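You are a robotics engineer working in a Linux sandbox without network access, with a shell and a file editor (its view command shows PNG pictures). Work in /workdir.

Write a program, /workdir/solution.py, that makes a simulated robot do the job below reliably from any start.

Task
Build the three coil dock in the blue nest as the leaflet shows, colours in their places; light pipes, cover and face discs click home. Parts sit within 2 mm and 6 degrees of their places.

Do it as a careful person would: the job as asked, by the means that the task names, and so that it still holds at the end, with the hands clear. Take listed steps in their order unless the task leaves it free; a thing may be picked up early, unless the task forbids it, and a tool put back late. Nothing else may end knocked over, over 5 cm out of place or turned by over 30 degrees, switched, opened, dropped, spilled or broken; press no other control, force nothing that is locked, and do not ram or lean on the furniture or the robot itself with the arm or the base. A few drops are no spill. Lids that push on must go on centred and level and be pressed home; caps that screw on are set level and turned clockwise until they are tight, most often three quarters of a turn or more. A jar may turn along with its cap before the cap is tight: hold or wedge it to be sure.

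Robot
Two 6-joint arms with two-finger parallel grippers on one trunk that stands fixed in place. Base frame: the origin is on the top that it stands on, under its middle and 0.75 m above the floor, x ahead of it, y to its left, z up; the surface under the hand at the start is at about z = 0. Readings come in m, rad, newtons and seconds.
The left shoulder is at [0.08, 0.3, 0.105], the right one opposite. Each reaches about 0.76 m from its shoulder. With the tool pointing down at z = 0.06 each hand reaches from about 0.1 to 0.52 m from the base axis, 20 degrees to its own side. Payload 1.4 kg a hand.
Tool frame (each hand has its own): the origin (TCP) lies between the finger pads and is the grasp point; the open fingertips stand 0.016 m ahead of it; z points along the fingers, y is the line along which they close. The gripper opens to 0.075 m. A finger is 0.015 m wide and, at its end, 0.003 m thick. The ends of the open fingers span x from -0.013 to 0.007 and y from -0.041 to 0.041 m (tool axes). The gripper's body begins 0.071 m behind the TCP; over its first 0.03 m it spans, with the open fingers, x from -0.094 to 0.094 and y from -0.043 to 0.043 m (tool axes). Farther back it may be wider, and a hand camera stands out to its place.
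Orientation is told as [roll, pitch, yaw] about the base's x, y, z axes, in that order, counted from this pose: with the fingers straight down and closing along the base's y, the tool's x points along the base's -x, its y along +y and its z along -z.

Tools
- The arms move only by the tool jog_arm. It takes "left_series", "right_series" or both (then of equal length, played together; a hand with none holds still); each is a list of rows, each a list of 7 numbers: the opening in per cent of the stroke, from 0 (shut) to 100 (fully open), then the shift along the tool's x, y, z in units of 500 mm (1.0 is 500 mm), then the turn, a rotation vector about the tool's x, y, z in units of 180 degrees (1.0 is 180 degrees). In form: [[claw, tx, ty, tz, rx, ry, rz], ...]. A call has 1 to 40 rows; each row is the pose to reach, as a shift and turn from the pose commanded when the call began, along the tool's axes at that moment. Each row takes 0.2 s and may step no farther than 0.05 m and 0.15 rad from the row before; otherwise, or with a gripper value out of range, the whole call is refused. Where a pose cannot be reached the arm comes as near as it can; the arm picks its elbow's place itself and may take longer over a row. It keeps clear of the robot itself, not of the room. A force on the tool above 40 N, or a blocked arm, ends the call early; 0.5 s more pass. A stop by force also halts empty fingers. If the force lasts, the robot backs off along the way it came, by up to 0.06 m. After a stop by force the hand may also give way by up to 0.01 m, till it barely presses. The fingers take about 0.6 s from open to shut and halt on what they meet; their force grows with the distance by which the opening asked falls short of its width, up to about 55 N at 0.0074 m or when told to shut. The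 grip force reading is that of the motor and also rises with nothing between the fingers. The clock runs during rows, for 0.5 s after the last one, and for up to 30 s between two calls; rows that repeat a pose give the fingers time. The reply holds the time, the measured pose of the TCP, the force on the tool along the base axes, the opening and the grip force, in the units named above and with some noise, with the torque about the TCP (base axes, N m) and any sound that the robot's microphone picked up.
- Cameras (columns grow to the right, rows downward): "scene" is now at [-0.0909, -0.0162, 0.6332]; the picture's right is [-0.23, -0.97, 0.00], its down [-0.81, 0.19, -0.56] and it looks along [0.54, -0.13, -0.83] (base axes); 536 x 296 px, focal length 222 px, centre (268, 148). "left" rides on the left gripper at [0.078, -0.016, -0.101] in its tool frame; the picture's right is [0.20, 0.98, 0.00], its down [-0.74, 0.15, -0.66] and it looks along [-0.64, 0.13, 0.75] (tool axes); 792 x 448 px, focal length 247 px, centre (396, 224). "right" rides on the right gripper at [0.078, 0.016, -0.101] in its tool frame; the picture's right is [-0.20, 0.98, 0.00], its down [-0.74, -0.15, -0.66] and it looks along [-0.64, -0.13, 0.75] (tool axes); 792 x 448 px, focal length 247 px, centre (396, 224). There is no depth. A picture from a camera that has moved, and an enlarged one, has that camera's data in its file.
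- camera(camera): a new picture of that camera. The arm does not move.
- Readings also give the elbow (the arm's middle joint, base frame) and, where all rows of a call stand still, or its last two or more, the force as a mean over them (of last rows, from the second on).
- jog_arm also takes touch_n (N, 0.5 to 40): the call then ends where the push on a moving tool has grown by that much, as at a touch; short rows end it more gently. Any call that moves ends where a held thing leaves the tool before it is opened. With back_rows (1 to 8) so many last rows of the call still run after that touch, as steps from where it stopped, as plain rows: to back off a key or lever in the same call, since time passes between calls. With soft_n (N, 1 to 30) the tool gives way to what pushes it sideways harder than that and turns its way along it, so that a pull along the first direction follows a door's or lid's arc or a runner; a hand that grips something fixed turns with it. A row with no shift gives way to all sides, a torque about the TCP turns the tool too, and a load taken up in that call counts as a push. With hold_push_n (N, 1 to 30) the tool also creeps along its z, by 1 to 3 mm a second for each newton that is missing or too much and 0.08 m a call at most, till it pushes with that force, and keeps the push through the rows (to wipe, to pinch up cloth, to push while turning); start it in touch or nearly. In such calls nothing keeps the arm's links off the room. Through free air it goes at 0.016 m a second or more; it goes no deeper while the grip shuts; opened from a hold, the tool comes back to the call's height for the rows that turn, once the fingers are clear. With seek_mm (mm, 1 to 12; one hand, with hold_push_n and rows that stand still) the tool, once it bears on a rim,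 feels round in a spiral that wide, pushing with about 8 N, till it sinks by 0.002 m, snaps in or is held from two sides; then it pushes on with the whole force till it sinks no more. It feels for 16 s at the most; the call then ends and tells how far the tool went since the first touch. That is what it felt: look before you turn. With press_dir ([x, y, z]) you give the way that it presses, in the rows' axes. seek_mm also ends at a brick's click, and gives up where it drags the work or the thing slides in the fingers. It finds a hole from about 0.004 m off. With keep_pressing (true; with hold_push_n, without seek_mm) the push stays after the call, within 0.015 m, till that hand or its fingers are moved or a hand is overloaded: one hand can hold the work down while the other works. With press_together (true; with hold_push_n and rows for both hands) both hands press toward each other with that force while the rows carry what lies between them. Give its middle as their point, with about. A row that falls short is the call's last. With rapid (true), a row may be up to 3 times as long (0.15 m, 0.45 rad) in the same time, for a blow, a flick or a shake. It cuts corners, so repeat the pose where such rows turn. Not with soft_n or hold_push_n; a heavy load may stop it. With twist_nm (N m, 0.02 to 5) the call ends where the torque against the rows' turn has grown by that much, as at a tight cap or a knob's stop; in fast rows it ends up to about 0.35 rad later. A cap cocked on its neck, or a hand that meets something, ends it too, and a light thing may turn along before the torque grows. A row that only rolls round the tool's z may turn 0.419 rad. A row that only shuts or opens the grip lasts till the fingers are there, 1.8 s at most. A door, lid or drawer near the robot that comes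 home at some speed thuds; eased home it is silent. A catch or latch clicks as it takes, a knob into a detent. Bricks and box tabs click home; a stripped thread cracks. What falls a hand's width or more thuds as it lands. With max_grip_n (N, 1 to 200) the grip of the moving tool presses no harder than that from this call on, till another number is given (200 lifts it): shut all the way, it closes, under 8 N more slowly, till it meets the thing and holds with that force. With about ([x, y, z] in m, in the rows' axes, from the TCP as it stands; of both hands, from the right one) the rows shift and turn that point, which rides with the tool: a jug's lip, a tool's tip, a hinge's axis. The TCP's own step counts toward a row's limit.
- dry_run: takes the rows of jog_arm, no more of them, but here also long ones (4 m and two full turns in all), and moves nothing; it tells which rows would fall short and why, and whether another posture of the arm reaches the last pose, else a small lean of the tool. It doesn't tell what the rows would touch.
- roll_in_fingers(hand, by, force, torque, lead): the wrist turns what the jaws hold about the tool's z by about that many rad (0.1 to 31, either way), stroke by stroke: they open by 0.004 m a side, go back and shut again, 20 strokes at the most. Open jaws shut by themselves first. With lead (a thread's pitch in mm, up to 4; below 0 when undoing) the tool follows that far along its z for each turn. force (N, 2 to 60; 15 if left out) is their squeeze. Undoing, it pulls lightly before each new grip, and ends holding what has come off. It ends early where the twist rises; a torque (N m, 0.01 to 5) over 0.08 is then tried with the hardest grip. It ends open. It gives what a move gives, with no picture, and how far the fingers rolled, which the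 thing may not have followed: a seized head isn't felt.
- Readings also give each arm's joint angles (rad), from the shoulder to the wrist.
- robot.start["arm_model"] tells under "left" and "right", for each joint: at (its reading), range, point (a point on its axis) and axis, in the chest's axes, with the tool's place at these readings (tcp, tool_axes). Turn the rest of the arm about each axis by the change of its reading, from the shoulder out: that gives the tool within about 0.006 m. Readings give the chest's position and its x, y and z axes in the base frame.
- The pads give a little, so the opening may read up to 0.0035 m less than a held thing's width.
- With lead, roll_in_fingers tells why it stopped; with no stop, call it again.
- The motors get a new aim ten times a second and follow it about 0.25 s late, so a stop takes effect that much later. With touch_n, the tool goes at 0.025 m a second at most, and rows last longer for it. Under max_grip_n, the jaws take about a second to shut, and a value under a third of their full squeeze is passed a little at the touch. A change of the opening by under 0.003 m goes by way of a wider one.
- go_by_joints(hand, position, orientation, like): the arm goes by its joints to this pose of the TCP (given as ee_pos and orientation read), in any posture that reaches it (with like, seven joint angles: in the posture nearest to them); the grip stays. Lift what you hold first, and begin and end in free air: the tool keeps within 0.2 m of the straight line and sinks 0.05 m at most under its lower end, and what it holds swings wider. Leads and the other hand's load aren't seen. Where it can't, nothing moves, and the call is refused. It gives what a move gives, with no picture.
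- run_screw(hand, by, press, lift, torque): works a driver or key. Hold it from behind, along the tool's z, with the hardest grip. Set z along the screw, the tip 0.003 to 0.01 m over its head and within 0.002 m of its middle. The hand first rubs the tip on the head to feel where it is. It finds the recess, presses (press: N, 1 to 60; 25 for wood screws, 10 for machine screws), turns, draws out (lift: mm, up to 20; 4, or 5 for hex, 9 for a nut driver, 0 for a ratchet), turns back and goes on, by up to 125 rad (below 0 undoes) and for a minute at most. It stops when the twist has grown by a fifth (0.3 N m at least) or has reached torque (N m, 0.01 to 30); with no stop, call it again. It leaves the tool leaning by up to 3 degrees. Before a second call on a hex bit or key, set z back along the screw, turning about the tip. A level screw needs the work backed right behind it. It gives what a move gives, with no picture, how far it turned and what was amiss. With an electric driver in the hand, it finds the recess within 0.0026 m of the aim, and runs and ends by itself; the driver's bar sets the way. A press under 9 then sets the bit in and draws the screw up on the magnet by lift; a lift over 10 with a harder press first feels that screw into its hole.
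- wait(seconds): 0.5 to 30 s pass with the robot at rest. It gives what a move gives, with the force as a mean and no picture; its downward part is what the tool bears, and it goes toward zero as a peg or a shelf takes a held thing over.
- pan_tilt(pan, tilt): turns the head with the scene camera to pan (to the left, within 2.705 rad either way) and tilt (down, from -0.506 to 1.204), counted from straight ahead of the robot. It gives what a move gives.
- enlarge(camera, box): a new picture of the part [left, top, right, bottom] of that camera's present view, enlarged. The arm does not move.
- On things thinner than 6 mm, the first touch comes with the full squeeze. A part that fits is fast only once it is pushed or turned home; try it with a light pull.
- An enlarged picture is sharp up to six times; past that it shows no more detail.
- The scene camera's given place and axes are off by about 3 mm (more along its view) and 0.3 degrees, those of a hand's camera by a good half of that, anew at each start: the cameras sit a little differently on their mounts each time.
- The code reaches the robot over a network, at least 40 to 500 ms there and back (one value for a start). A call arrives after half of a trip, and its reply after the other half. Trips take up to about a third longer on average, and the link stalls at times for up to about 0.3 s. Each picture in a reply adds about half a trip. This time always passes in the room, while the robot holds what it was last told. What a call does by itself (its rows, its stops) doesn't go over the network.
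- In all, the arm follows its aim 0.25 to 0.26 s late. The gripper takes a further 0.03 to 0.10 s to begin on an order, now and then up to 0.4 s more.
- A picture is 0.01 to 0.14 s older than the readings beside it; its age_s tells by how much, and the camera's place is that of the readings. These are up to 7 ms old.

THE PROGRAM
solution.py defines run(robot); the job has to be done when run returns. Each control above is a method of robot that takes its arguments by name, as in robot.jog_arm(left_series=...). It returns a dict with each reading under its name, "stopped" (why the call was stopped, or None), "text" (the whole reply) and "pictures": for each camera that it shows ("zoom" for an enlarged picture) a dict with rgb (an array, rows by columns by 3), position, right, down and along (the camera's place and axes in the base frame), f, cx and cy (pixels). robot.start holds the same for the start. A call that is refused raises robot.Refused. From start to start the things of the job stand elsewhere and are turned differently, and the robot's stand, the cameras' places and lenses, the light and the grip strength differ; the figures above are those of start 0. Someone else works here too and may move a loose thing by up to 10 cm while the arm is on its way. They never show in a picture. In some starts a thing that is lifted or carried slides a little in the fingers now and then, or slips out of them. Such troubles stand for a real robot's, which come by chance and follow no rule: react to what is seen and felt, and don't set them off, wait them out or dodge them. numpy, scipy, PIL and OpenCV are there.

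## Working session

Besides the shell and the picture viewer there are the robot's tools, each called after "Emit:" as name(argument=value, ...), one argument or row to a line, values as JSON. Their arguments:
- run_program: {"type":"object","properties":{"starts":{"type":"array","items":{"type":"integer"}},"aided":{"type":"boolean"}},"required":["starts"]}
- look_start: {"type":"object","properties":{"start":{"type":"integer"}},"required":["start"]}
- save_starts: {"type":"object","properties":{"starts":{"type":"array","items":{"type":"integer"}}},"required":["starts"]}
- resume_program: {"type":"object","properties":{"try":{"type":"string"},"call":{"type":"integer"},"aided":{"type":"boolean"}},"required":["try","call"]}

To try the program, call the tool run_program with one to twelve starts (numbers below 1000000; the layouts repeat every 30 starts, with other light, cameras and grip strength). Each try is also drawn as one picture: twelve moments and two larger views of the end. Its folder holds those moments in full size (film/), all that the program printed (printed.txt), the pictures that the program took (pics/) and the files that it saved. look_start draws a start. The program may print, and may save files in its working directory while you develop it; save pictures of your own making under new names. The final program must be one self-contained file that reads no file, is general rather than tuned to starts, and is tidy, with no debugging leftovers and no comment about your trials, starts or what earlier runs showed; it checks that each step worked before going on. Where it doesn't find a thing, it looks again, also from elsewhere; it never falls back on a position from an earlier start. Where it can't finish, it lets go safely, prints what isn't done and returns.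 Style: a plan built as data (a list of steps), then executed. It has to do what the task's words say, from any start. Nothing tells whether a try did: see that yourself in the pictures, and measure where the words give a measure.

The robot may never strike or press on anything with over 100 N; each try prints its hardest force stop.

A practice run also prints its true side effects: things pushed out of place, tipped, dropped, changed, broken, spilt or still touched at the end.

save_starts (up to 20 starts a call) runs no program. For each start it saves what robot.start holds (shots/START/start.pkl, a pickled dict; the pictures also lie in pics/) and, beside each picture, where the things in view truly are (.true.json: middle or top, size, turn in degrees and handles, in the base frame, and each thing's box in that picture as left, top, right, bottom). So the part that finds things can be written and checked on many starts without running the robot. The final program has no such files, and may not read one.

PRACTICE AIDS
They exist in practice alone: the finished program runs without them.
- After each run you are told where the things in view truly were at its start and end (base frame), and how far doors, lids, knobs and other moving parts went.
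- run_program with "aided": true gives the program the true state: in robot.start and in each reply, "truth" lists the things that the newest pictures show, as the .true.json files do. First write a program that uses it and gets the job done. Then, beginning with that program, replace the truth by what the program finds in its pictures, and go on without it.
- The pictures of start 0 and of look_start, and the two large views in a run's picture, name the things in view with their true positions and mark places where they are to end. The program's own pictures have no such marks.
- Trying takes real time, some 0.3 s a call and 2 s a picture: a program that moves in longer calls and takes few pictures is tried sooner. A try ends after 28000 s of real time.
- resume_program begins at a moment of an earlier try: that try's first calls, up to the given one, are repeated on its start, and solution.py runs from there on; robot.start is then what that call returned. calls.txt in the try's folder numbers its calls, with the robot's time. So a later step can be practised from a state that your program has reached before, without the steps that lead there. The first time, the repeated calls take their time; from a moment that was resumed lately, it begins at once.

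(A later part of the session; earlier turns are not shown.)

```bash
cd /workdir && cat src/80_work.py
```

```text
# ---------------------------------------------------------------- the work

ATTEMPTS = 8
HANDY = 6
PUSHES = 3, 5, 7, 9
FLUSH = 1.5 * MM
SEATED = spread_of(0.7 * DEG, 0.7 * DEG, 0.4 * MM, 0.7 * MM)
UNSEATED = spread_of(6 * DEG, 3 * DEG, 2 * MM, 4 * MM)
SLID = np.diag(np.square([1 * DEG, 7 * DEG, 3 * DEG, 3 * MM, 0.5 * MM, 3 * MM]))


def misfit(kind, seat, place):
    """How far a part is from its seat at its worst end: sideways, and in height."""
    step = step_between(twin(seat, place, kind.period), place)
    length, width = np.array(kind.size[:2]) * MM
    return (np.linalg.norm(step[3:5]) + abs(step[2]) * length,
            abs(step[5]) + np.hypot(step[0] * width, step[1] * length))


def overhang(arm):
    """How far the hand reaches below the foot of the part that it holds."""
    balls = placed_balls(inverse(arm.held.pose), hand_balls(arm, arm.grip.width * MM))
    return max(0, (balls[:, 3] - balls[:, 2]).max())


class Builder(Scene):
    """Carries out the steps of the plan."""

    def __init__(self, robot):
        super().__init__(robot)
        self.clicking = []

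    @property
    def all_clicked(self):
        """Whether every clicking part up to the present step has been heard to go home and stay."""
        return self.link.clicks >= len(self.clicking)

    # ---- taking and leaving a part

    def see_held(self, arm, pictures=None):
        """Finds out how the part lies in the fingers; it may have slid."""
        thing = arm.held
        carry = carry_steps(thing.pose)
        doubt = carry @ SLID @ carry.T
        if not (pictures and self.sight(arm, pictures, thing, doubt)
                or self.look(arm, thing, 4 * MM, doubt) or self.look(arm, thing, 12 * MM, 5 * doubt)):
            raise Trouble(f"the {thing.kind.name} is not seen in the fingers")

    def approach(self, carry):
        """Brings the open hand over a part and looks. Tells whether it lies as the plan had it."""
        arm, thing, kind = carry.arm, carry.thing, carry.thing.kind
        self.find_bearings(arm)
        arm.opening = min(STROKE, carry.grip.width * MM + 2 * SPARE + 0.02)
        self.go(arm, drawn_back(carry.source @ carry.grasp, hover_of(thing, carry.grip)))
        if not self.look(arm, thing, 15 * MM, PUSHED, least=0.7):
            self.lose(thing)
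            raise Trouble(f"the {kind.name} is not where it was seen")
        if kind.long:
            self.tell_ends(arm, thing)
        off = step_between(carry.source, twin(thing.pose, carry.source, kind.period))
        return np.abs(off[:3]).max() < 4 * DEG and np.abs(off[3:]).max() < 12 * MM

    def take(self, carry):
        arm, grip, thing, kind = carry.arm, carry.grip, carry.thing, carry.thing.kind
        hover, opening = hover_of(thing, grip), min(STROKE, grip.width * MM + 2 * SPARE)

        def tool_at(height):
            return drawn_back(twin(thing.pose, carry.source, kind.period) @ carry.grasp, height)

        arm.opening = opening
        for height, margin in ((hover - 17 * MM, 5 * MM), (1.5 * MM if grip.push else 0, 3 * MM)):
            arm.line(tool_at(height), 5 * MM)
            if not self.look(arm, thing, margin):
                self.lose(thing)
                raise Trouble(f"the {kind.name} has moved")
        for tolerance in (1 * MM, 1.5 * MM, 1.5 * MM):
            if np.linalg.norm((arm.tool - tool_at(0))[:3, 3]) > tolerance and not grip.push:
                arm.line(tool_at(0))
        if grip.push:
            arm.line(tool_at(0), free=False, push=grip.push)
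        if (arm.tool - tool_at(0))[2, 3] > 2.5 * MM:
            raise Trouble(f"the fingers do not get down beside the {kind.name}")
        arm.set_opening(0, max_grip_n=kind.squeeze)
        if not arm.closed_on(grip):
            arm.set_opening(opening)
            self.belief.loosen(thing, PUSHED / 4)
            raise Trouble(f"the fingers did not close on the {kind.name}")
        self.attach(arm, thing, grip)
        arm.rise(hover)
        self.see_held(arm)

    def attach(self, arm, thing, grip):
        """The part now rides with the tool, centred and squared by the fingers."""
        terms = [(thing, np.eye(6)), (arm, arm.pull(thing.pose))]
        held = inverse(rolled(inverse(thing.pose) @ arm.tool, grip, -1))
        held[1, 3] -= apply(held, grip.middle)[1]
        thing.pose, thing.holder, arm.held, arm.grip = held, arm, thing, grip
        self.belief.renew(thing, spread_of(1 * DEG, 1.5 * DEG, 0.6 * MM, 0.4 * MM), terms)

    def let_go(self, arm):
        """Opens the fingers a little and lifts them over the part."""
        thing, place = arm.held, arm.held.place
        self.belief.renew(thing, spread_of(1 * DEG, 1 * DEG, 1 * MM, 1 * MM),
                          [(thing, np.eye(6)), (arm, -arm.pull(place))])
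        thing.pose, thing.holder, arm.held = place, None, None
        arm.set_opening(arm.grip.width * MM + 8 * MM)
        arm.rise(hover_of(thing, arm.grip) - 6 * MM)

    def set_down(self, arm, tool):
        """Stands the part on the bench, about where it would be with the tool in that pose."""
        def landing():
            place = tool @ arm.held.pose
            return level(*place[:2, 3], overhang(arm), yaw_of(place)) @ inverse(arm.held.pose)

        self.go(arm, drawn_back(landing(), 20 * MM))
        with suppress(Trouble):
            self.see_held(arm)
        arm.line(landing(), 3 * MM, free=False, push=4)
        self.let_go(arm)

    def set_aside(self, arm):
        """Stands the part on a free spot of the bench that the arm can reach as it holds it."""
        thing, grasp, options = arm.held, inverse(arm.held.pose), []
        for spot in self.free_spots(thing.kind, thing.place[:3, 3]):
            for yaw in np.arange(0, WHOLE, thing.kind.period or 15 * DEG):
                frame = spot @ level(0, 0, overhang(arm) + MM, yaw)
                options.append((self.room.stance_cost(arm, thing, frame, arm.grip, grasp, 25 * MM), frame))
            if min(cost for cost, _ in options) < 4:
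                break
        cost, frame = min(options, key=lambda option: option[0], default=(np.inf, None))
        if cost == np.inf:
            raise Trouble(f"there is no room to put the {thing.kind.name} down")
        self.set_down(arm, frame @ grasp)

    # ---- bringing a part to its seat

    def seat_of(self, step):
        return self.dock.pose @ level(step.x * MM, 0, (NEST_TOP + step.z) * MM)

    def clearance(self, step):
        """How high over its seat a part is clear of its guides and of the dock."""
        over_all = self.dock.shape.bounds[1, 2] - (NEST_TOP + step.z) * MM
        return max(step.kind.entry * MM, over_all if step.kind.long else 0)

    def relay(self, thing, target, rise):
        """A carry to a spot on the bench from which a part can be brought on to the target."""
        options, tried = [], []
        for spot in self.free_spots(thing.kind, 0.6 * target[:3, 3] + 0.4 * thing.pose[:3, 3]):
            if any(np.abs(step_between(spot, other) / np.repeat([0.4, 0.06], 3)).max() < 1 for other in tried):
                continue
            tried.append(spot)
            first = self.room.carry(thing, thing.pose, spot, 25 * MM, PITCHES)
            onward = first and self.room.carry(thing, spot, target, rise)
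            if onward:
                options.append(first._replace(cost=first.cost + onward.cost + 2))
            if len(options) > 2 or len(tried) > 40:
                break
        return cheapest(options)

    def choose(self, things, target, rise):
        """The best carry of one of the things: to the bench, if none to the target is handy."""
        best = cheapest(self.room.carry(thing, thing.pose, target, rise) for thing in things)
        for thing in things:
            if best is None or best.cost > HANDY:
                best = cheapest([best, self.relay(thing, target, rise)])
        return best

    def fetch(self, step):
        """Takes up a part for the step, and gives the carry that brings it to its seat."""
        kind, target = step.kind, above(self.seat_of(step), step.kind.drop * MM)
        rise = self.clearance(step) + 14 * MM
        if self.missing()[kind]:
            self.survey()
        things = [thing for thing in self.all_of(kind) if self.on_dock(thing.pose)] or self.all_of(kind)
        for _ in range(5):
            if (carry := self.choose(things, target, rise)) is None:
                for thing in things:
                    arm = self.watch(thing.pose[:3, 3])
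                    if not (arm and self.look(arm, thing, 15 * MM, PUSHED, least=0.7)):
                        self.lose(thing)
                raise Trouble(f"no {kind.name} is found that an arm can bring")
            things = [carry.thing]
            if self.approach(carry):
                self.take(carry)
                if self.on_dock(carry.target):
                    return carry
                self.set_down(carry.arm, carry.target @ carry.grasp)
        raise Trouble(f"the {kind.name} does not lie still")

    # ---- seating a part

    def see_dock(self, arm):
        """One picture of the dock, and of the part in the hand, to learn where the dock is."""
        length = np.linspace(-0.155, 0.155, 32)
        points = apply(self.dock.pose, [(x, y, 0.015) for x in length for y in (-0.045, 0.045)])
        local = apply(inverse(arm.camera), points)
        shown = (local[:, 2] > 0.05) & (np.abs(local[:, :2]) < local[:, 2:] * (0.95, 0.55)).all(1)
        hidden = arm.held and arm.held.kind.long
        for _ in range(2):
            pictures = [arm.picture(None if hidden else np.vstack([points[shown], arm.tool[:3, 3]]))]
            if self.sight(arm, pictures, self.dock):
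                return pictures
        raise Trouble("the dock is not seen clearly")

    def insert(self, step, carry, nudge):
        """Lines the part up over its seat and lowers it in, with a nudge. Tells whether it is home."""
        arm, thing, kind = carry.arm, carry.thing, step.kind
        clear, drop = self.clearance(step), kind.drop * MM

        def seat():
            return twin(self.seat_of(step), carry.target @ carry.grasp @ thing.pose, kind.period)

        def tool_at(height):
            return above(seat(), height) @ inverse(thing.pose)

        def look():
            self.see_held(arm, self.see_dock(arm))
            return misfit(kind, seat(), thing.place)

        if thing.place[2, 3] > seat()[2, 3] + clear + 8 * MM or not self.on_dock(thing.place):
            if kind in (BOARD, COVER):
                self.peep(arm, tool_at(clear + 14 * MM))
            self.go(arm, tool_at(clear + 14 * MM))
            look()
        arm.line(tool_at(clear + 4 * MM), 4 * MM)
        for turn_of in range(5):
            if look()[0] < 0.6 * MM + 0.002 * kind.size[0] * MM and (turn_of or clear <= kind.entry * MM):
                break
            arm.line(tool_at((kind.entry + 3) * MM), 4 * MM)
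        depth, clicks = max(drop, min(kind.entry - 5, 0.55 * kind.entry) * MM), self.link.clicks
        arm.line(shifted(tool_at(depth), nudge), 2 * MM, free=False)
        if depth > drop + 3 * MM and look()[1] > (depth + kind.entry * MM) / 2:
            return False
        for push in PUSHES if kind.spots else [0 if drop else 3]:
            if self.link.clicks <= clicks:
                arm.line(shifted(tool_at(drop), nudge), 3 * MM, free=False, push=push)
        if self.link.clicks > clicks:
            return True
        aside, high = look()
        return aside < 2.5 * MM and high < drop + (4 if kind.spots or kind.entry > 8 else 2.2) * MM

    def peep(self, arm, tool):
        """Stops beside the dock on the way in, while the part in the hand does not yet hide it."""
        for side in sorted((-1, 1), key=lambda side: side * tool[:3, 1] @ self.dock.pose[:3, 1] * SIDE[arm.name]):
            beside = shifted(tool, side * 0.06 * self.dock.pose[:3, 1])
            if self.room.reach(arm, beside) is not None:
                self.go(arm, beside)
                self.see_dock(arm)
                return

    def press(self, step, x):
        """Presses lightly with the shut fingers on a spot of a part in the dock, until it clicks."""
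        kind, seat = step.kind, self.seat_of(step)
        thing = next((thing for thing in self.all_of(kind) if self.on_dock(thing.pose)), Thing(kind, seat))
        grip, options = Grip(0, kind.size[2], kind.size[2] + 0.5, x), []
        for arm, pitch, yaw in itertools.product(self.arms, UPRIGHT, np.arange(0, WHOLE, 30 * DEG)):
            grasp = grasp_pose(grip, yaw, pitch)
            options.append((self.room.stance_cost(arm, thing, seat, grip, grasp, 25 * MM) + 5 * pitch ** 2
                            + 0.5 * np.linalg.norm(arm.tool[:3, 3] - seat[:3, 3]), arm, grasp))
        cost, arm, grasp = min(options, key=lambda option: option[0])
        if cost < np.inf:
            self.find_bearings(arm)
            arm.opening = 0
            self.go(arm, above(seat, 15 * MM) @ grasp)
            self.see_dock(arm)
            arm.line(above(self.seat_of(step), 4 * MM) @ grasp, 4 * MM)
            for push in PUSHES:
                if not self.all_clicked:
                    arm.line(self.seat_of(step) @ grasp, 2 * MM, free=False, push=push)
            arm.rise(25 * MM)

    def secure(self, step, thing):
        """While a click is owing, presses on the clicking parts, the newest first."""
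        for earlier in 2 * self.clicking[::-1]:
            for x in earlier.kind.spots:
                if not self.all_clicked:
                    self.press(earlier, x)
        if not self.all_clicked:
            arm = self.watch(thing.pose[:3, 3])
            if step.kind.spots and not (arm and self.check(arm, step, thing) < FLUSH):
                raise Trouble(f"the {step.kind.name} has not clicked home")
            print(f"A click was not heard with the {step.kind.name}, though all was pressed again.")
            self.link.clicks = len(self.clicking)

    def check(self, arm, step, thing, least=0.55):
        """Makes sure by eye that the part lies in its seat. Gives how high it stands."""
        kind = thing.kind
        thing.pose = twin(self.seat_of(step), thing.pose, kind.period)
        self.belief.renew(thing, SEATED, [(self.dock, carry_steps(inverse(self.dock.pose) @ thing.pose))])
        self.see_dock(arm)
        if not self.look(arm, thing, 5 * MM, UNSEATED, least):
            self.lose(thing)
            raise Trouble(f"the {kind.name} is not seen in its place")
        aside, high = misfit(kind, self.seat_of(step), thing.pose)
        limit = (4 if kind.spots else 2.2 + 0.008 * kind.size[0]) * MM
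        if not (kind.spots and self.all_clicked) and (aside > 2 * MM or high > limit):
            raise Trouble(f"the {kind.name} does not sit right")
        return high

    def review(self, step):
        """After trouble at the dock: the part, if a fresh look finds it in its seat after all."""
        kind, seat = step.kind, self.seat_of(step)
        things = [thing for thing in self.all_of(kind) if misfit(kind, seat, thing.pose)[0] < 0.02]
        lost = any(k is kind and np.linalg.norm(point - seat[:3, 3]) < 0.08 for _, k, point in self.hints)
        if not (things or lost) or not (arm := self.watch(seat[:3, 3])):
            return None
        if not things:
            things = [Thing(kind, seat)]
            self.things += things
        try:
            high = self.check(arm, step, things[0], FAIR)
        except Trouble:
            return None
        return things[0] if high < FLUSH or self.all_clicked else None

    def place(self, step):
        """Brings a part and seats it. If it catches, it is nudged toward its seat the next time."""
        carry, nudge = self.fetch(step), np.zeros(3)
        for _ in range(2):
            if self.insert(step, carry, nudge):
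                self.let_go(carry.arm)
                self.check(carry.arm, step, carry.thing)
                return carry.thing
            nudge = np.clip(0.6 * (self.seat_of(step) - carry.thing.place)[:3, 3] * (1, 1, 0), -MM, MM)
        raise Trouble(f"the {step.kind.name} does not go in")

    def fit(self, step):
        """Does one step of the plan. The part then counts as a piece of the dock."""
        self.clicking = [earlier for earlier in PLAN[:PLAN.index(step) + 1] if earlier.kind.spots]
        thing = self.review(step) or self.place(step)
        for arm in self.arms:
            if (lacking := self.dock.shape.bounds[1, 2] + 0.025 - arm.tool[2, 3]) > 0:
                arm.rise(lacking)
        self.secure(step, thing)
        self.forget(thing)
        self.wanted[step.kind] -= 1
        self.room.spurned.clear()
        self.dock.shape.add(thing.shape, step.x, NEST_TOP + step.z, edges=step.kind is not SINK)

    # ---- going through the plan

    def recover(self):
        """After some trouble, gets both hands clear and empty."""
        self.link.call("wait", seconds=0.5)
        for arm in self.arms:
            if arm.held and not arm.closed_on(arm.grip):
                self.lose(arm.held)
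                arm.set_opening(arm.grip.width * MM + SPARE)
            if arm.tool[2, 3] < 0.12:
                self.room.spurned.append(arm.tool)
                arm.rise(30 * MM)
            if arm.held:
                self.set_aside(arm)

    def persist(self, job, *arguments):
        """Does a job, beginning it again after any trouble."""
        for attempt in range(ATTEMPTS):
            try:
                if attempt:
                    self.recover()
                return job(*arguments)
            except Trouble as trouble:
                print(f"Trouble: {trouble}.")
        raise Trouble(f"gave up after {ATTEMPTS} attempts")

    def prepare(self):
        for arm in self.arms:
            if not arm.calibrated and not arm.calibrate():
                raise Trouble(f"the {arm.name} hand's camera does not see its fingers")
        self.survey()
        self.dock.shape = nest_shape()

    def withdraw(self):
        self.recover()
        for arm in self.arms:
            self.park(arm)


def run(robot):
    builder, done = Builder(robot), 0
    try:
        builder.persist(builder.prepare)
        for step in PLAN:
            builder.persist(builder.fit, step)
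            done += 1
    except Trouble as trouble:
        print(f"Stopped: {trouble}.")
    try:
        builder.persist(builder.withdraw)
    except Trouble:
        print("The hands could not be withdrawn.")
    left = ", ".join(step.kind.name for step in PLAN[done:])
    print(f"Not fitted: {left}." if left else "The dock is built.")
```

```bash
cd /workdir && cat src/70_scene.py src/60_room.py
```

```text
# ---------------------------------------------------------------- finding and following the things

BENCH_POINTS = lattice(np.arange(0, 0.73, 0.02), np.arange(-0.8, 0.81, 0.02), [0])
HEAD_VIEWS = (0.62, 0.98), (-0.62, 0.98)
HAND_VIEWS = np.vstack([lattice([0.13], (-0.42, 0.42), [0]),
                        lattice((0.2, 0.45), (0, -0.22, 0.22, -0.44, 0.44, -0.66, 0.66), [0])])
SURE, FAIR, LIKELY = 0.84, 0.76, 0.62
DOCK_HEIGHTS = 12, 24, 36
LOOKALIKES = [(level((middle + shift) * MM, 0, 0, yaw), yaw + abs(shift) / 4)
              for middle, yaw in ((0, 0), (4, np.pi)) for shift in (0, -74, 74)]
PUSHED = spread_of(1 * DEG, 6 * DEG, 8 * MM, 2 * MM)


def fit_noise(shape, view):
    """How far a fit may be off although it lies on the edges."""
    ray = view[:3, :3].T @ view[:3, 3]
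    angle = 0.25 * MM / shape.span()
    noise = spread_of(angle + 0.05 * DEG, angle, 0.1 * MM, 0.1 * MM)
    noise[3:, 3:] += np.outer(ray, ray) * (0.6 * angle + 0.002) ** 2
    return noise


def first_doubt(kind, where, eye, astray):
    """How far a thing may be from where its colours put it; one that is astray may lean on others."""
    tilt, height = {FLOOR: (8, 7), LEAFLET: (1.5, 4), NEST: (0.1, 0.3)}.get(
        kind, (4, 4) if astray else (1.5, 5) if kind.shelf else (0.3, 0.4))
    yaw = 2.5 if kind.period == WHOLE else 12 if kind.period or kind is SINK else 0.1
    spread = spread_of(tilt * DEG, yaw * DEG, (12 if kind is LEAFLET else 2.5) * MM, 0)
    spread[1, 1] = min(spread[1, 1], (3 * DEG) ** 2) if kind.long else spread[1, 1]
    ray = apply(inverse(where), eye)
    spread[3:, 3:] += np.outer(ray, ray) * (height * MM / ray[2]) ** 2
    return spread


class Scene:
    """Knows what lies where, and takes the cameras to where they can see it."""

    def __init__(self, robot):
        self.link, self.belief = Link(robot), Belief()
        self.head = Head(self.link, self.belief)
        self.arms = [Arm(self.link, self.belief, hand) for hand in HANDS]
        self.things, self.hints, self.bare, self.astray = [], [], None, set()
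        self.room = Room(self.arms, self.things)
        self.wanted = Counter([NEST, LEAFLET] + [step.kind for step in PLAN])

    @property
    def dock(self):
        return self.all_of(NEST)[0]

    def all_of(self, kind):
        return [thing for thing in self.things if thing.kind is kind]

    def on_dock(self, place):
        return (np.abs(apply(inverse(self.dock.pose), place[:3, 3])[:2]) < (0.15, 0.045)).all()

    def missing(self):
        return self.wanted - Counter(thing.kind for thing in self.things)

    def forget(self, thing):
        self.things.remove(thing)
        self.belief.forget(thing)

    def lose(self, thing):
        """A thing is not where it was thought to be: it is to be sought, round there first."""
        self.hints.append((1.0, thing.kind, thing.place[:3, 3] * (1, 1, 0)))
        self.astray.add(thing.kind)
        if thing.holder:
            thing.holder.held = None
        self.forget(thing)

    # ---- moving

    def go(self, arm, tool):
        """Takes an arm through free air to a pose; the other arm makes room first."""
        for other in self.arms:
            if other is not arm:
                self.park(other)
        joints = joints_for(arm.name, tool)
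        way = None if joints is None else self.room.way(arm, joints)
        self.room.spurned.append(tool)
        if way is None:
            raise Trouble(f"the {arm.name} arm has no free way")
        arm.travel(way)
        self.room.spurned.pop()

    def park(self, arm):
        if np.abs(arm.joints - PARKED).max() > 0.1:
            way = self.room.way(arm, PARKED)
            if way is None:
                raise Trouble(f"the {arm.name} arm has no free way back")
            arm.travel(way)

    def find_bearings(self, arm):
        """A first look at the nest tells the arm how far its readings are off."""
        if not arm.oriented:
            points = apply(self.dock.pose, lattice((0, -0.08, 0.08), [0], [0]))
            tool = next((tool for point in points if (tool := self.room.lookout(arm, point)) is not None), None)
            if tool is not None:
                self.go(arm, tool)
            if tool is None or not self.sight(arm, [arm.picture()], self.dock):
                raise Trouble(f"the {arm.name} hand does not see the nest")
            arm.oriented = True

    def watch(self, point):
        """Takes the nearer hand that can do so to where it sees a point. Gives that arm, or None."""
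        for arm in sorted(self.arms, key=lambda arm: np.linalg.norm(column(arm.name) - point)):
            if (tool := self.room.lookout(arm, point)) is not None:
                self.find_bearings(arm)
                self.go(arm, tool)
                return arm
        return None

    # ---- looking

    def blinds(self, eye):
        """The parts of the robot that may stand in the eye's way, as (shape, pose) pairs."""
        balls, fingers = [], []
        for arm in self.arms:
            links = arm_balls(arm.name, arm.joints)[1]
            balls += [links[:9] * (1, 1, 1, 0.8), np.r_[column(arm.name) / (1, 1, 2), 0.04]]
            if arm is eye:
                fingers = [(finger_solids(arm.read("gripper_width") / 2 / MM), arm.tool)]
            else:
                balls += [links[9:], placed_balls(arm.tool, hand_balls(arm, STROKE))]
        return [(Balls(np.vstack(balls)), np.eye(4))] + fingers

    def fitter(self, eye, pictures, thing):
        """A fitter that knows what may stand between the eye and the thing."""
        camera = eye.camera
        solids = [(t.shape, t.place) for t in self.things if t is not thing] + self.blinds(eye)
        points = apply(thing.place, np.vstack(thing.shape.edges)[::3, :3])
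        blinds = [(shape, inverse(camera) @ where) for shape, where in solids if shape.hides(
            apply(inverse(where), points), apply(inverse(where), camera[:3, 3]), 8 * MM).any()]
        return Fitter(pictures, thing.shape, blinds)

    def expect(self, eye, thing):
        """Where the eye should see a thing, the errors that bear on that, and their spread."""
        view = inverse(eye.camera) @ thing.place
        terms = [(thing, np.eye(6))] + ([] if thing.holder else [(eye, eye.pull(thing.place))])
        return view, terms, self.belief.spread_of(terms) + fit_noise(thing.shape, view)

    def sight(self, eye, pictures, thing, doubt=None, least=0.55):
        """Fits a thing where it is expected, or else within the doubt, and learns from the fit."""
        view, terms, spread = self.expect(eye, thing)
        fitter = self.fitter(eye, pictures, thing)
        fit = fitter.locate(view, spread)
        if doubt is not None and fit.support < 0.85:
            wider = fitter.locate(view, spread + doubt)
            if wider.support > max(fit.support + 0.1, 0.72) and wider.count >= 15:
                self.belief.loosen(thing, doubt)
                fit, spread = wider, spread + doubt
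        if fit.support < least or fit.count < 15:
            return None
        self.belief.learn(terms, spread, fit)
        return fit

    def look(self, arm, thing, margin, doubt=None, least=0.55):
        """Fits a thing in a picture with so much room round it; failing that, in a wider one."""
        for room in (margin, 2 * margin + 5 * MM):
            picture = arm.picture(apply(thing.place, thing.shape.corners(room)))
            if fit := self.sight(arm, [picture], thing, doubt, least):
                return fit
        return None

    def tell_ends(self, arm, thing):
        """A long part looks much the same end for end, or one post along: takes what fits best."""
        view, _, spread = self.expect(arm, thing)
        fitter = self.fitter(arm, [arm.picture()], thing)
        fits = [fitter.locate(view @ other, spread + PUSHED / 16) for other, _ in LOOKALIKES]
        if best := np.argmax([fit.count * (fit.support - 0.6) - handicap
                              for fit, (_, handicap) in zip(fits, LOOKALIKES)]):
            thing.pose = arm.camera @ fits[best].pose
            self.belief.renew(thing, PUSHED / 9)

    # ---- searching

    def vacant(self, eye, kind, where):
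        """Whether a thing could lie there, with no known thing in its place or in front of it."""
        middle, camera = where[:3, 3] + kind.size[2] * MM * UP, eye.camera[:3, 3]
        for thing in self.things:
            spot, origin = apply(inverse(thing.place), [middle, camera])
            reach = np.maximum(np.array(thing.kind.size[:2]) + 4, 25) * MM
            beneath = thing.kind is not LEAFLET and (np.abs(spot[:2]) < reach).all()
            if thing.shape.hides(spot[None], origin, 3 * MM)[0] or beneath and thing.kind is not NEST:
                return False
        return True

    def places(self, eye, chart, kind):
        """Where the colours suggest a thing; one that is astray may also lie on the bench or the dock."""
        heights = {kind.shelf} | ({0, *DOCK_HEIGHTS} if kind in self.astray else set())
        for height in heights:
            places = (where for where in chart.search(kind.looks, kind.period, height * MM)
                      if self.vacant(eye, kind, where) and (height not in DOCK_HEIGHTS or self.on_dock(where)))
            yield from itertools.islice(places, 3 if kind.long else 8)

    def try_out(self, eye, pictures, kind, where):
        """How well the outline of a thing of that kind fits near there, and how much of it shows."""
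        thing = Thing(kind, where)
        self.belief.renew(thing, first_doubt(kind, where, eye.camera[:3, 3], kind in self.astray))
        view, _, spread = self.expect(eye, thing)
        self.belief.forget(thing)
        fit = self.fitter(eye, pictures, thing).locate(view, spread)
        shown = fit.count / len(kind.shape.samples(inverse(fit.pose)[:3, 3]))
        return fit.support - (0.2 if kind is LEAFLET else 0.4) * max(0.0, 0.85 - shown)

    def admit(self, eye, pictures, kind, where):
        thing = Thing(kind, where)
        slide = np.diag([0, 0, 1, 1, 1, 0]) @ -eye.pull(where)
        self.belief.renew(thing, first_doubt(kind, where, eye.camera[:3, 3], kind in self.astray), [(eye, slide)])
        self.things.append(thing)
        if not self.sight(eye, pictures, thing, least=FAIR if kind.grips else LIKELY):
            self.forget(thing)

    def scan(self, eye, points):
        """Looks round the points for missing things, big ones first.

        What the head sees doubtfully, or at an unknown height, becomes a hint for the hands.
        """
        pictures = eye.tiles(points)
        if self.all_of(NEST):
            self.sight(eye, pictures, self.dock, least=0.7)
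        chart = Chart(pictures, eye.camera)
        for kinds in ([NEST, LEAFLET], [FLOOR, BOARD, COVER], [kind for kind in self.wanted if not kind.long]):
            trials = [(self.try_out(eye, pictures, kind, where), kind, where)
                      for kind in filter(self.missing().get, kinds) for where in self.places(eye, chart, kind)]
            for merit, kind, where in sorted(trials, key=lambda trial: -trial[0]):
                if merit > LIKELY and self.missing()[kind] and self.vacant(eye, kind, where):
                    if eye is self.head and kind.grips and (merit < SURE or kind in self.astray and not kind.long):
                        self.hints.append((merit, kind, where[:3, 3]))
                    elif merit > FAIR or not kind.grips:
                        self.admit(eye, pictures, kind, where)
        return chart

    def follow_hints(self, hints):
        visited = []
        for _, kind, point in hints:
            wanted = self.missing()[kind] if kind else self.missing()
            if wanted and all(np.linalg.norm(point - other) > 0.06 for other in visited):
                visited.append(point)
                if arm := self.watch(point):
                    self.scan(arm, BENCH_POINTS[np.linalg.norm(BENCH_POINTS - point, axis=1) < 0.19])

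    def survey(self):
        """Seeks what is missing: round where it was lost, with the head, and with the hands again."""
        hints, self.hints = self.hints[::-1], []
        self.follow_hints(hints)
        if not self.missing():
            return
        for arm in self.arms:
            self.park(arm)
        self.bare, nudge = False, np.random.default_rng(self.link.calls).uniform(-0.04, 0.04, 2)
        for view in HEAD_VIEWS:
            self.head.turn_to(*(view + nudge))
            self.bare = self.bare | self.scan(self.head, BENCH_POINTS).mask(Paint.BENCH)
        if not (self.all_of(NEST) and self.all_of(LEAFLET)):
            raise Trouble("the nest and its leaflet are not found")
        if len(self.room.fixtures) == 1:
            self.room.fence(*Chart.extent(self.bare))
        hints, self.hints = sorted(self.hints, key=lambda hint: -hint[0]), []
        self.follow_hints(hints + [(0, None, point) for point in HAND_VIEWS])

    def free_spots(self, kind, near):
        """Poses on bare bench with room for a part and the fingers, those near a point first."""
        length, width = np.array(kind.size[:2]) + 22
        footprint = lattice(np.linspace(-length, length, int(length / 4)), np.linspace(-width, width, 9), [4]) * MM
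        yaws = np.arange(0, kind.period or 0.1, 30 * DEG)
        spots = lattice(np.arange(0.12, 0.5, 0.04), np.arange(-0.4, 0.41, 0.04), yaws)
        for x, y, yaw in spots[np.argsort(np.linalg.norm(spots[:, :2] - near[:2], axis=1), kind="stable")]:
            points = apply(level(x, y, 0, yaw), footprint)
            if (self.bare[Chart.cells(*points.T[:2])].mean() > 0.93
                    and self.room.gaps(np.c_[points, np.zeros(len(points))]).min() > 0):
                yield level(x, y, 0, yaw)


# ---------------------------------------------------------------- keeping clear of things

SPARE, CLUTTER = 5 * MM, 28 * MM
UPRIGHT = np.radians([0, 8, -8, 15, -15, 22, -22])
PITCHES = np.r_[UPRIGHT, np.radians([30, -30, 35, 40, -38, 45, -45, -50, -55])]
PARKED = np.array([0.0, -0.7, 1.55, 0.6, np.pi / 2, 1.4])
PAD = np.array([(x, 0, z) for x in np.linspace(-10.5, 5, 32) for z in np.linspace(-6, 16.5, 46)])
FINGER_BALLS = np.array([(x, y, z, radius) for z, y, radius, xs in (
    (14.8, 1.5, 1.7, (-9, -5, -1, 3.5)), (10, 2, 2.4, (-10, -5.5, -1, 4)), (3, 2.5, 3.5, (-13, -5, 3)),
    (-6, 3, 4.5, (-19, -9, 2)), (-16, 4.5, 6, (-24, -12, 1)), (-30, 7.5, 9, (-32, -17, -2)),
    (-50, 12, 14, (-42, -24, -6))) for x in xs])
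BODY_BALLS = np.array([(x, y, -88, 24) for x in (-72, -44, -14) for y in (-34, 0, 34)]
                      + [(-44, 0, -125, 36), (-44, 0, -166, 40), (15, 0, -122, 14), (45, 0, -112, 18)])

# The robot keeps these balls of its left hand, whatever the opening, out of rods (ends, radius) round
# its own base, the other arm and the mast. For the right hand the rods are mirrored.
GUARDED = np.array([(x, side * y, z, radius) for side in (-1, 1) for x, y, z, radius in (
    (6, 42, -1, -1), (-20, 39, -9, 4), (-2, 52, -53, 9), (-48, 31, -60, 30), (-85, 53, -64, 7),
    (-69, 22, -102, 29), (-44, 21, -118, 38), (82, 20, -144, 16))]) * MM
GUARDS = np.array([(60, 228, 37, 60, 372, 37, 50), (60, -228, 37, 60, -372, 37, 72),
                   (80, -300, 105, -90, -300, 307, 76), (3, 0, 0, 3, 0, 35, 57),
                   (35, 0, 20, -75, 0, 300, 30)]) * MM

Carry = namedtuple("Carry", "cost thing arm grip grasp source target")


def cheapest(carries):
    return min(filter(None, carries), key=lambda carry: carry.cost, default=None)


def above(frame, height):
    return frame @ level(0, 0, height)


def hover_of(thing, grip):
    """How far above its grasp the hand first stops to look at a part."""
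    return (thing.kind.size[2] - grip.tips + 22) * MM


def grasp_pose(grip, yaw, pitch):
    """The tool's pose in a part's frame, leaning about the line along which the fingers close."""
    rotation = turn_y(-pitch) @ TOOL_DOWN
    pad = PAD @ rotation.T
    rise = grip.tips - pad[:, 2].min()
    touching = (pad[:, 2] + rise <= grip.top) & (pad[:, 2] + rise >= 0)
    return level(grip.x * MM, 0, 0, yaw) @ pose(rotation, np.r_[-pad[touching, 0].mean(), 0, rise] * MM)


def rolled(grasp, grip, sign=1):
    """The grasp with the grip's roll: about the tool's x, through the middle of the grip."""
    pivot = pose(None, grip.middle)
    return pivot @ pose(turn(sign * grip.roll * DEG * grasp[:3, 0])) @ inverse(pivot) @ grasp


def hand_balls(arm, opening):
    """Balls (x, y, z, radius) that fill the hand, in the tool's frame: the fingers come first."""
    finger = FINGER_BALLS * MM + (0, opening / 2, 0, 0)
    return np.vstack([finger, finger * (1, -1, 1, 1), BODY_BALLS * MM, np.r_[arm.mount[:3, 3], 15 * MM]])


def part_balls(kind, where):
    """Points on the underside and the top of a part."""
    length, width, height = np.array(kind.size) * MM
    xs, ys = np.linspace(-length, length, 3 + int(length / 0.012)), np.linspace(-width, width, 3)
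    points = [(x, y, z) for x in xs for y in ys for z in (0, height)]
    return np.c_[apply(where, points), np.zeros(len(points))]


def placed_balls(where, balls):
    return np.c_[apply(where, balls[:, :3]), balls[:, 3]]


def arm_balls(hand, joints):
    """The tool's pose, and balls that fill the upper arm (the first five), forearm and wrist."""
    tool, axes, points = linkage(hand, joints)
    shares = np.linspace(0, 1, 5)[:, None]
    middles = np.vstack([points[1] + shares * (points[2] - points[1]),
                         points[2] + shares[1:] * (points[3] - points[2]),
                         points[4] + 0.045 * SIDE[hand] * axes[4]])
    return tool, np.c_[middles, [0.042] * 4 + [0.06] + [0.045] * 4 + [0.04]]


def ball_gap(a, b):
    return (np.linalg.norm(a[:, None, :3] - b[:, :3], axis=2) - a[:, 3:] - b[:, 3]).min()


def guard_gap(arm, joints):
    """How far the hand is from where the robot would refuse to take it, for fear of meeting itself."""
    tool, _, points = linkage(arm.name, joints - arm.errors[0])
    rods = np.vstack([GUARDS * SIDE[arm.name] ** np.array([0, 1, 0, 0, 1, 0, 0]),
                      np.r_[points[1], points[2], 54 * MM]])
    offsets, spans = apply(tool, GUARDED[:, :3])[:, None] - rods[:, :3], rods[:, 3:6] - rods[:, :3]
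    shares = ((offsets * spans).sum(2) / (spans ** 2).sum(1)).clip(0, 1)
    return (np.linalg.norm(offsets - shares[..., None] * spans, axis=2) - rods[:, 6] - GUARDED[:, 3:]).min()


def robot_stand():
    s = Shape()
    s.drum(0, 0, 60, 0, 40)
    s.drum(0, 0, 25, 0, 700)
    for y in (-300, 300):
        s.drum(60, y, 42, 0, 90)
        s.box(15, 95, y - 102, y + 102, 0, 5)
    return s


class Room:
    """Plans grasps and ways that keep an arm, and what it holds, clear of everything else."""

    def __init__(self, arms, things):
        self.arms, self.things = arms, things
        self.fixtures, self.spurned = [(robot_stand(), np.eye(4))], []

    def fence(self, low, high):
        """Keeps the arms over the bench: there may be walls beside it and machines behind it."""
        s, (_, right), (far, left) = Shape(), low / MM, high / MM
        s.box(far - 20, 2000, -2000, 2000, 0, 2000)
        s.box(-2000, 2000, -2000, right - 70, 0, 2000)
        s.box(-2000, 2000, left + 70, 2000, 0, 2000)
        self.fixtures[1:] = [(s, np.eye(4))]

    def gaps(self, balls, ignore=(), ground=0.0):
        """How far each ball stays from the ground and from all that is known to lie on the bench."""
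        gap = balls[:, 2] - ground
        lying = [(t.shape, t.pose) for t in self.things if not t.holder and t not in ignore]
        for shape, where in self.fixtures + lying:
            local = apply(inverse(where), balls[:, :3])
            outside = np.maximum(shape.bounds[0] - local, local - shape.bounds[1]).max(1)
            near = outside < balls[:, 3] + 0.04
            if near.any():
                gap[near] = np.minimum(gap[near], shape.distances(local[near]))
        return gap - balls[:, 3]

    def body_gap(self, arm, path, carried, ignore=(), ground=0.0):
        """The least gap of the arm's links and of balls that its tool carries, along a path."""
        least, moving = np.inf, []
        for joints in path:
            tool, links = arm_balls(arm.name, joints)
            balls = placed_balls(tool, carried)
            least = min(least, ball_gap(balls, links[:5]) + 4 * MM, guard_gap(arm, joints) + 4 * MM)
            moving += [balls, links[3:]]
        moving = np.vstack(moving)
        for other in self.arms:
            if other is not arm:
                least = min(least, ball_gap(moving, arm_balls(other.name, PARKED)[1]))
        return min(least, self.gaps(moving, ignore, ground).min())

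    @staticmethod
    def reach(arm, tool, margin=0.04):
        """Joint angles for a tool pose, if it is well within reach."""
        joints = joints_for(arm.name, tool)
        if joints is None or joints[2] < FOREARM_BEND + 8 * margin:
            return None
        if np.linalg.norm(apply(tool, -WRIST_TO_TOOL)[:2] - column(arm.name)[:2]) < 0.05:
            return None
        motors = joints - arm.errors[0]
        return joints if (np.minimum(motors - JOINT_LOW, JOINT_HIGH - motors) > margin).all() else None

    def raised(self, arm, joints, height, outward):
        """The arm with its tool so much higher and farther out, leaning outward if it must. Or None."""
        tool, axes, _ = linkage(arm.name, joints)
        position = tool[:3, 3] + height * UP + outward * np.cross(axes[1], UP)
        for lean in np.arange(0, 0.9, 0.05):
            if (found := self.reach(arm, pose(turn(-lean * axes[1]) @ tool[:3, :3], position), 0.02)) is not None:
                return found
        return None

    def way(self, arm, goal):
        """Corners of a way to the goal's joint angles: up, over, and down. None if there is no way."""
        start, carried = arm.joints, hand_balls(arm, arm.opening)
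        if arm.held:
            carried = np.vstack([hand_balls(arm, arm.read("gripper_width")),
                                 part_balls(arm.held.kind, arm.held.pose)])

        def gap(a, b, ground=CLUTTER):
            count = 2 + int(np.abs(b - a).max() / 0.04)
            return self.body_gap(arm, np.linspace(a, b, count), carried, ground=ground)

        def lifts(joints):
            """Higher and higher postures near these joint angles that come no nearer to anything."""
            found, least = [joints], min(gap(joints, joints, 0) - 2 * MM, 10 * MM)
            for height in (0.02, 0.04, 0.07, 0.11):
                higher = (self.raised(arm, joints, height, slant * height) for slant in (0, 0.5, 1, 2, -0.5))
                found.append(next((up for up in higher if up is not None and gap(joints, up, 0) > least), found[-1]))
            return found

        ups, downs, random = lifts(start), lifts(goal), np.random.default_rng(0)
        for margin in (15 * MM, 7 * MM, 2 * MM):
            starts = [i for i, up in enumerate(ups) if gap(up, up) > margin]
            ends = [j for j, down in enumerate(downs) if gap(down, down) > margin]
            pairs = sorted(itertools.product(starts, ends), key=sum)
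            for i, j in pairs:
                if gap(ups[i], downs[j]) > margin:
                    return [ups[i], downs[j], goal]
            for trial in range(150 if pairs else 0):
                i, j = pairs[random.integers(len(pairs))]
                legs = [ups[i], *self.detour(arm, ups[i], downs[j], random, 0.3 + trial / 100), downs[j]]
                if all(leg is not None for leg in legs) and all(gap(a, b) > margin for a, b in zip(legs, legs[1:])):
                    return legs + [goal]
        return None

    def detour(self, arm, start, goal, random, boldness):
        """Two postures between start and goal, higher up, and mostly drawn in toward the arm's column."""
        outward, rise = random.uniform(-0.2, 0.08) * boldness, random.uniform(0, 0.1) * boldness
        for share in np.sort(random.uniform(-0.2, 1.2, 2).clip(0, 1)):
            joints = start + share * (goal - start)
            joints[5] = start[5] + random.uniform(-0.3, 1.3) * (goal[5] - start[5])
            yield self.raised(arm, joints, rise, outward)

    def lookout(self, arm, point):
        """A tool pose from which the hand's camera sees a point well, or None."""
        options = []
        for yaw, pitch, distance, aside in itertools.product(np.arange(0, WHOLE, 15 * DEG), np.arange(-0.4, 0.7, 0.2),
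                                                             (0.27, 0.33, 0.4), (0, -0.6, 0.6)):
            tool = pose(turn_z(yaw) @ turn_y(-pitch) @ TOOL_DOWN)
            ray = np.array([aside, -0.37, 1])
            tool[:3, 3] = point - apply(tool @ arm.mount, distance * ray / np.linalg.norm(ray))
            if (joints := self.reach(arm, tool, 0.08)) is not None:
                options.append((abs(pitch) + 4 * distance + abs(aside) + 0.4 * abs(joints[5]), joints))
        for _, joints in sorted(options, key=lambda option: option[0]):
            tool, links = arm_balls(arm.name, joints)
            if (not Balls(links[:9]).hides(point[None], apply(tool, arm.mount[:3, 3]))[0]
                    and self.body_gap(arm, [joints], hand_balls(arm, STROKE)) > 0.025):
                return tool
        return None

    def stance_cost(self, arm, thing, frame, grip, grasp, rise):
        """How awkward it is to have the hand at a part in that frame, and up to rise above it.

        A stance that was spurned, since something went wrong in it, costs more.
        """
        tools = [drawn_back(frame @ grasp, height) for height in (0, rise / 3, rise)]
        path = [self.reach(arm, tool, margin) for tool, margin in zip(tools, (0.04, 0.03, 0.015))]
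        if any(joints is None for joints in path):
            return np.inf
        fingers, body = np.split(hand_balls(arm, grip.width * MM + 2 * SPARE), [2 * len(FINGER_BALLS)])
        finger_gap = self.gaps(np.vstack([placed_balls(tool, fingers) for tool in tools]), [thing]).min()
        body_gap = self.body_gap(arm, path, body, [thing])
        if not thing.holder:
            body_gap = min(body_gap, (thing.shape.distances(apply(grasp, body[:, :3])) - body[:, 3]).min())
        if finger_gap < -0.5 * MM or body_gap < 4 * MM:
            return np.inf
        slack = np.minimum(path - JOINT_LOW, JOINT_HIGH - path).min()
        stretch = min(path[0][2], path[-1][2]) - FOREARM_BEND
        spurns = sum(np.abs(step_between(tools[0], tool) / (0.5, 0.5, 0.5, 0.03, 0.02, 0.07)).max() < 1
                     for tool in self.spurned)
        return (2 * np.exp(-finger_gap / (2 * MM)) + 2 * np.exp(-body_gap / (10 * MM)) + 2 * spurns ** 2
                + 0.5 * np.exp(-slack / 0.08) + 3 * np.exp(-stretch / 0.3) + 0.05 * abs(path[0][5]))

    def carry(self, thing, source, target, rise, pitches=UPRIGHT):
        """The handiest way for one arm to take a part from one frame to another, or None."""
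        best = None
        for pitch, grip, arm in itertools.product(pitches, thing.kind.grips, self.arms):
            base = 3 * thing.kind.grips.index(grip) + 2.5 * (pitch / 0.5) ** 2
            if best and base >= best.cost:
                continue
            yaws = np.radians(grip.yaws)
            grasps = [grasp_pose(grip, yaw, pitch) for yaw in yaws]
            takes = [self.stance_cost(arm, thing, source, grip, rolled(g, grip), hover_of(thing, grip))
                     for g in grasps]
            if min(takes) == np.inf:
                continue
            puts = [self.stance_cost(arm, thing, target, grip, g, rise) for g in grasps]
            for i, j in itertools.product(range(len(yaws)), repeat=2):
                cost, period = base + takes[i] + puts[j], thing.kind.period
                alike = not period or abs(wrapped(yaws[j] - yaws[i], period)) < 0.01
                if alike and cost < (best.cost if best else np.inf):
                    best = Carry(cost, thing, arm, grip, rolled(grasps[i], grip), source,
                                 target @ level(0, 0, 0, yaws[j] - yaws[i]))
        return best
```

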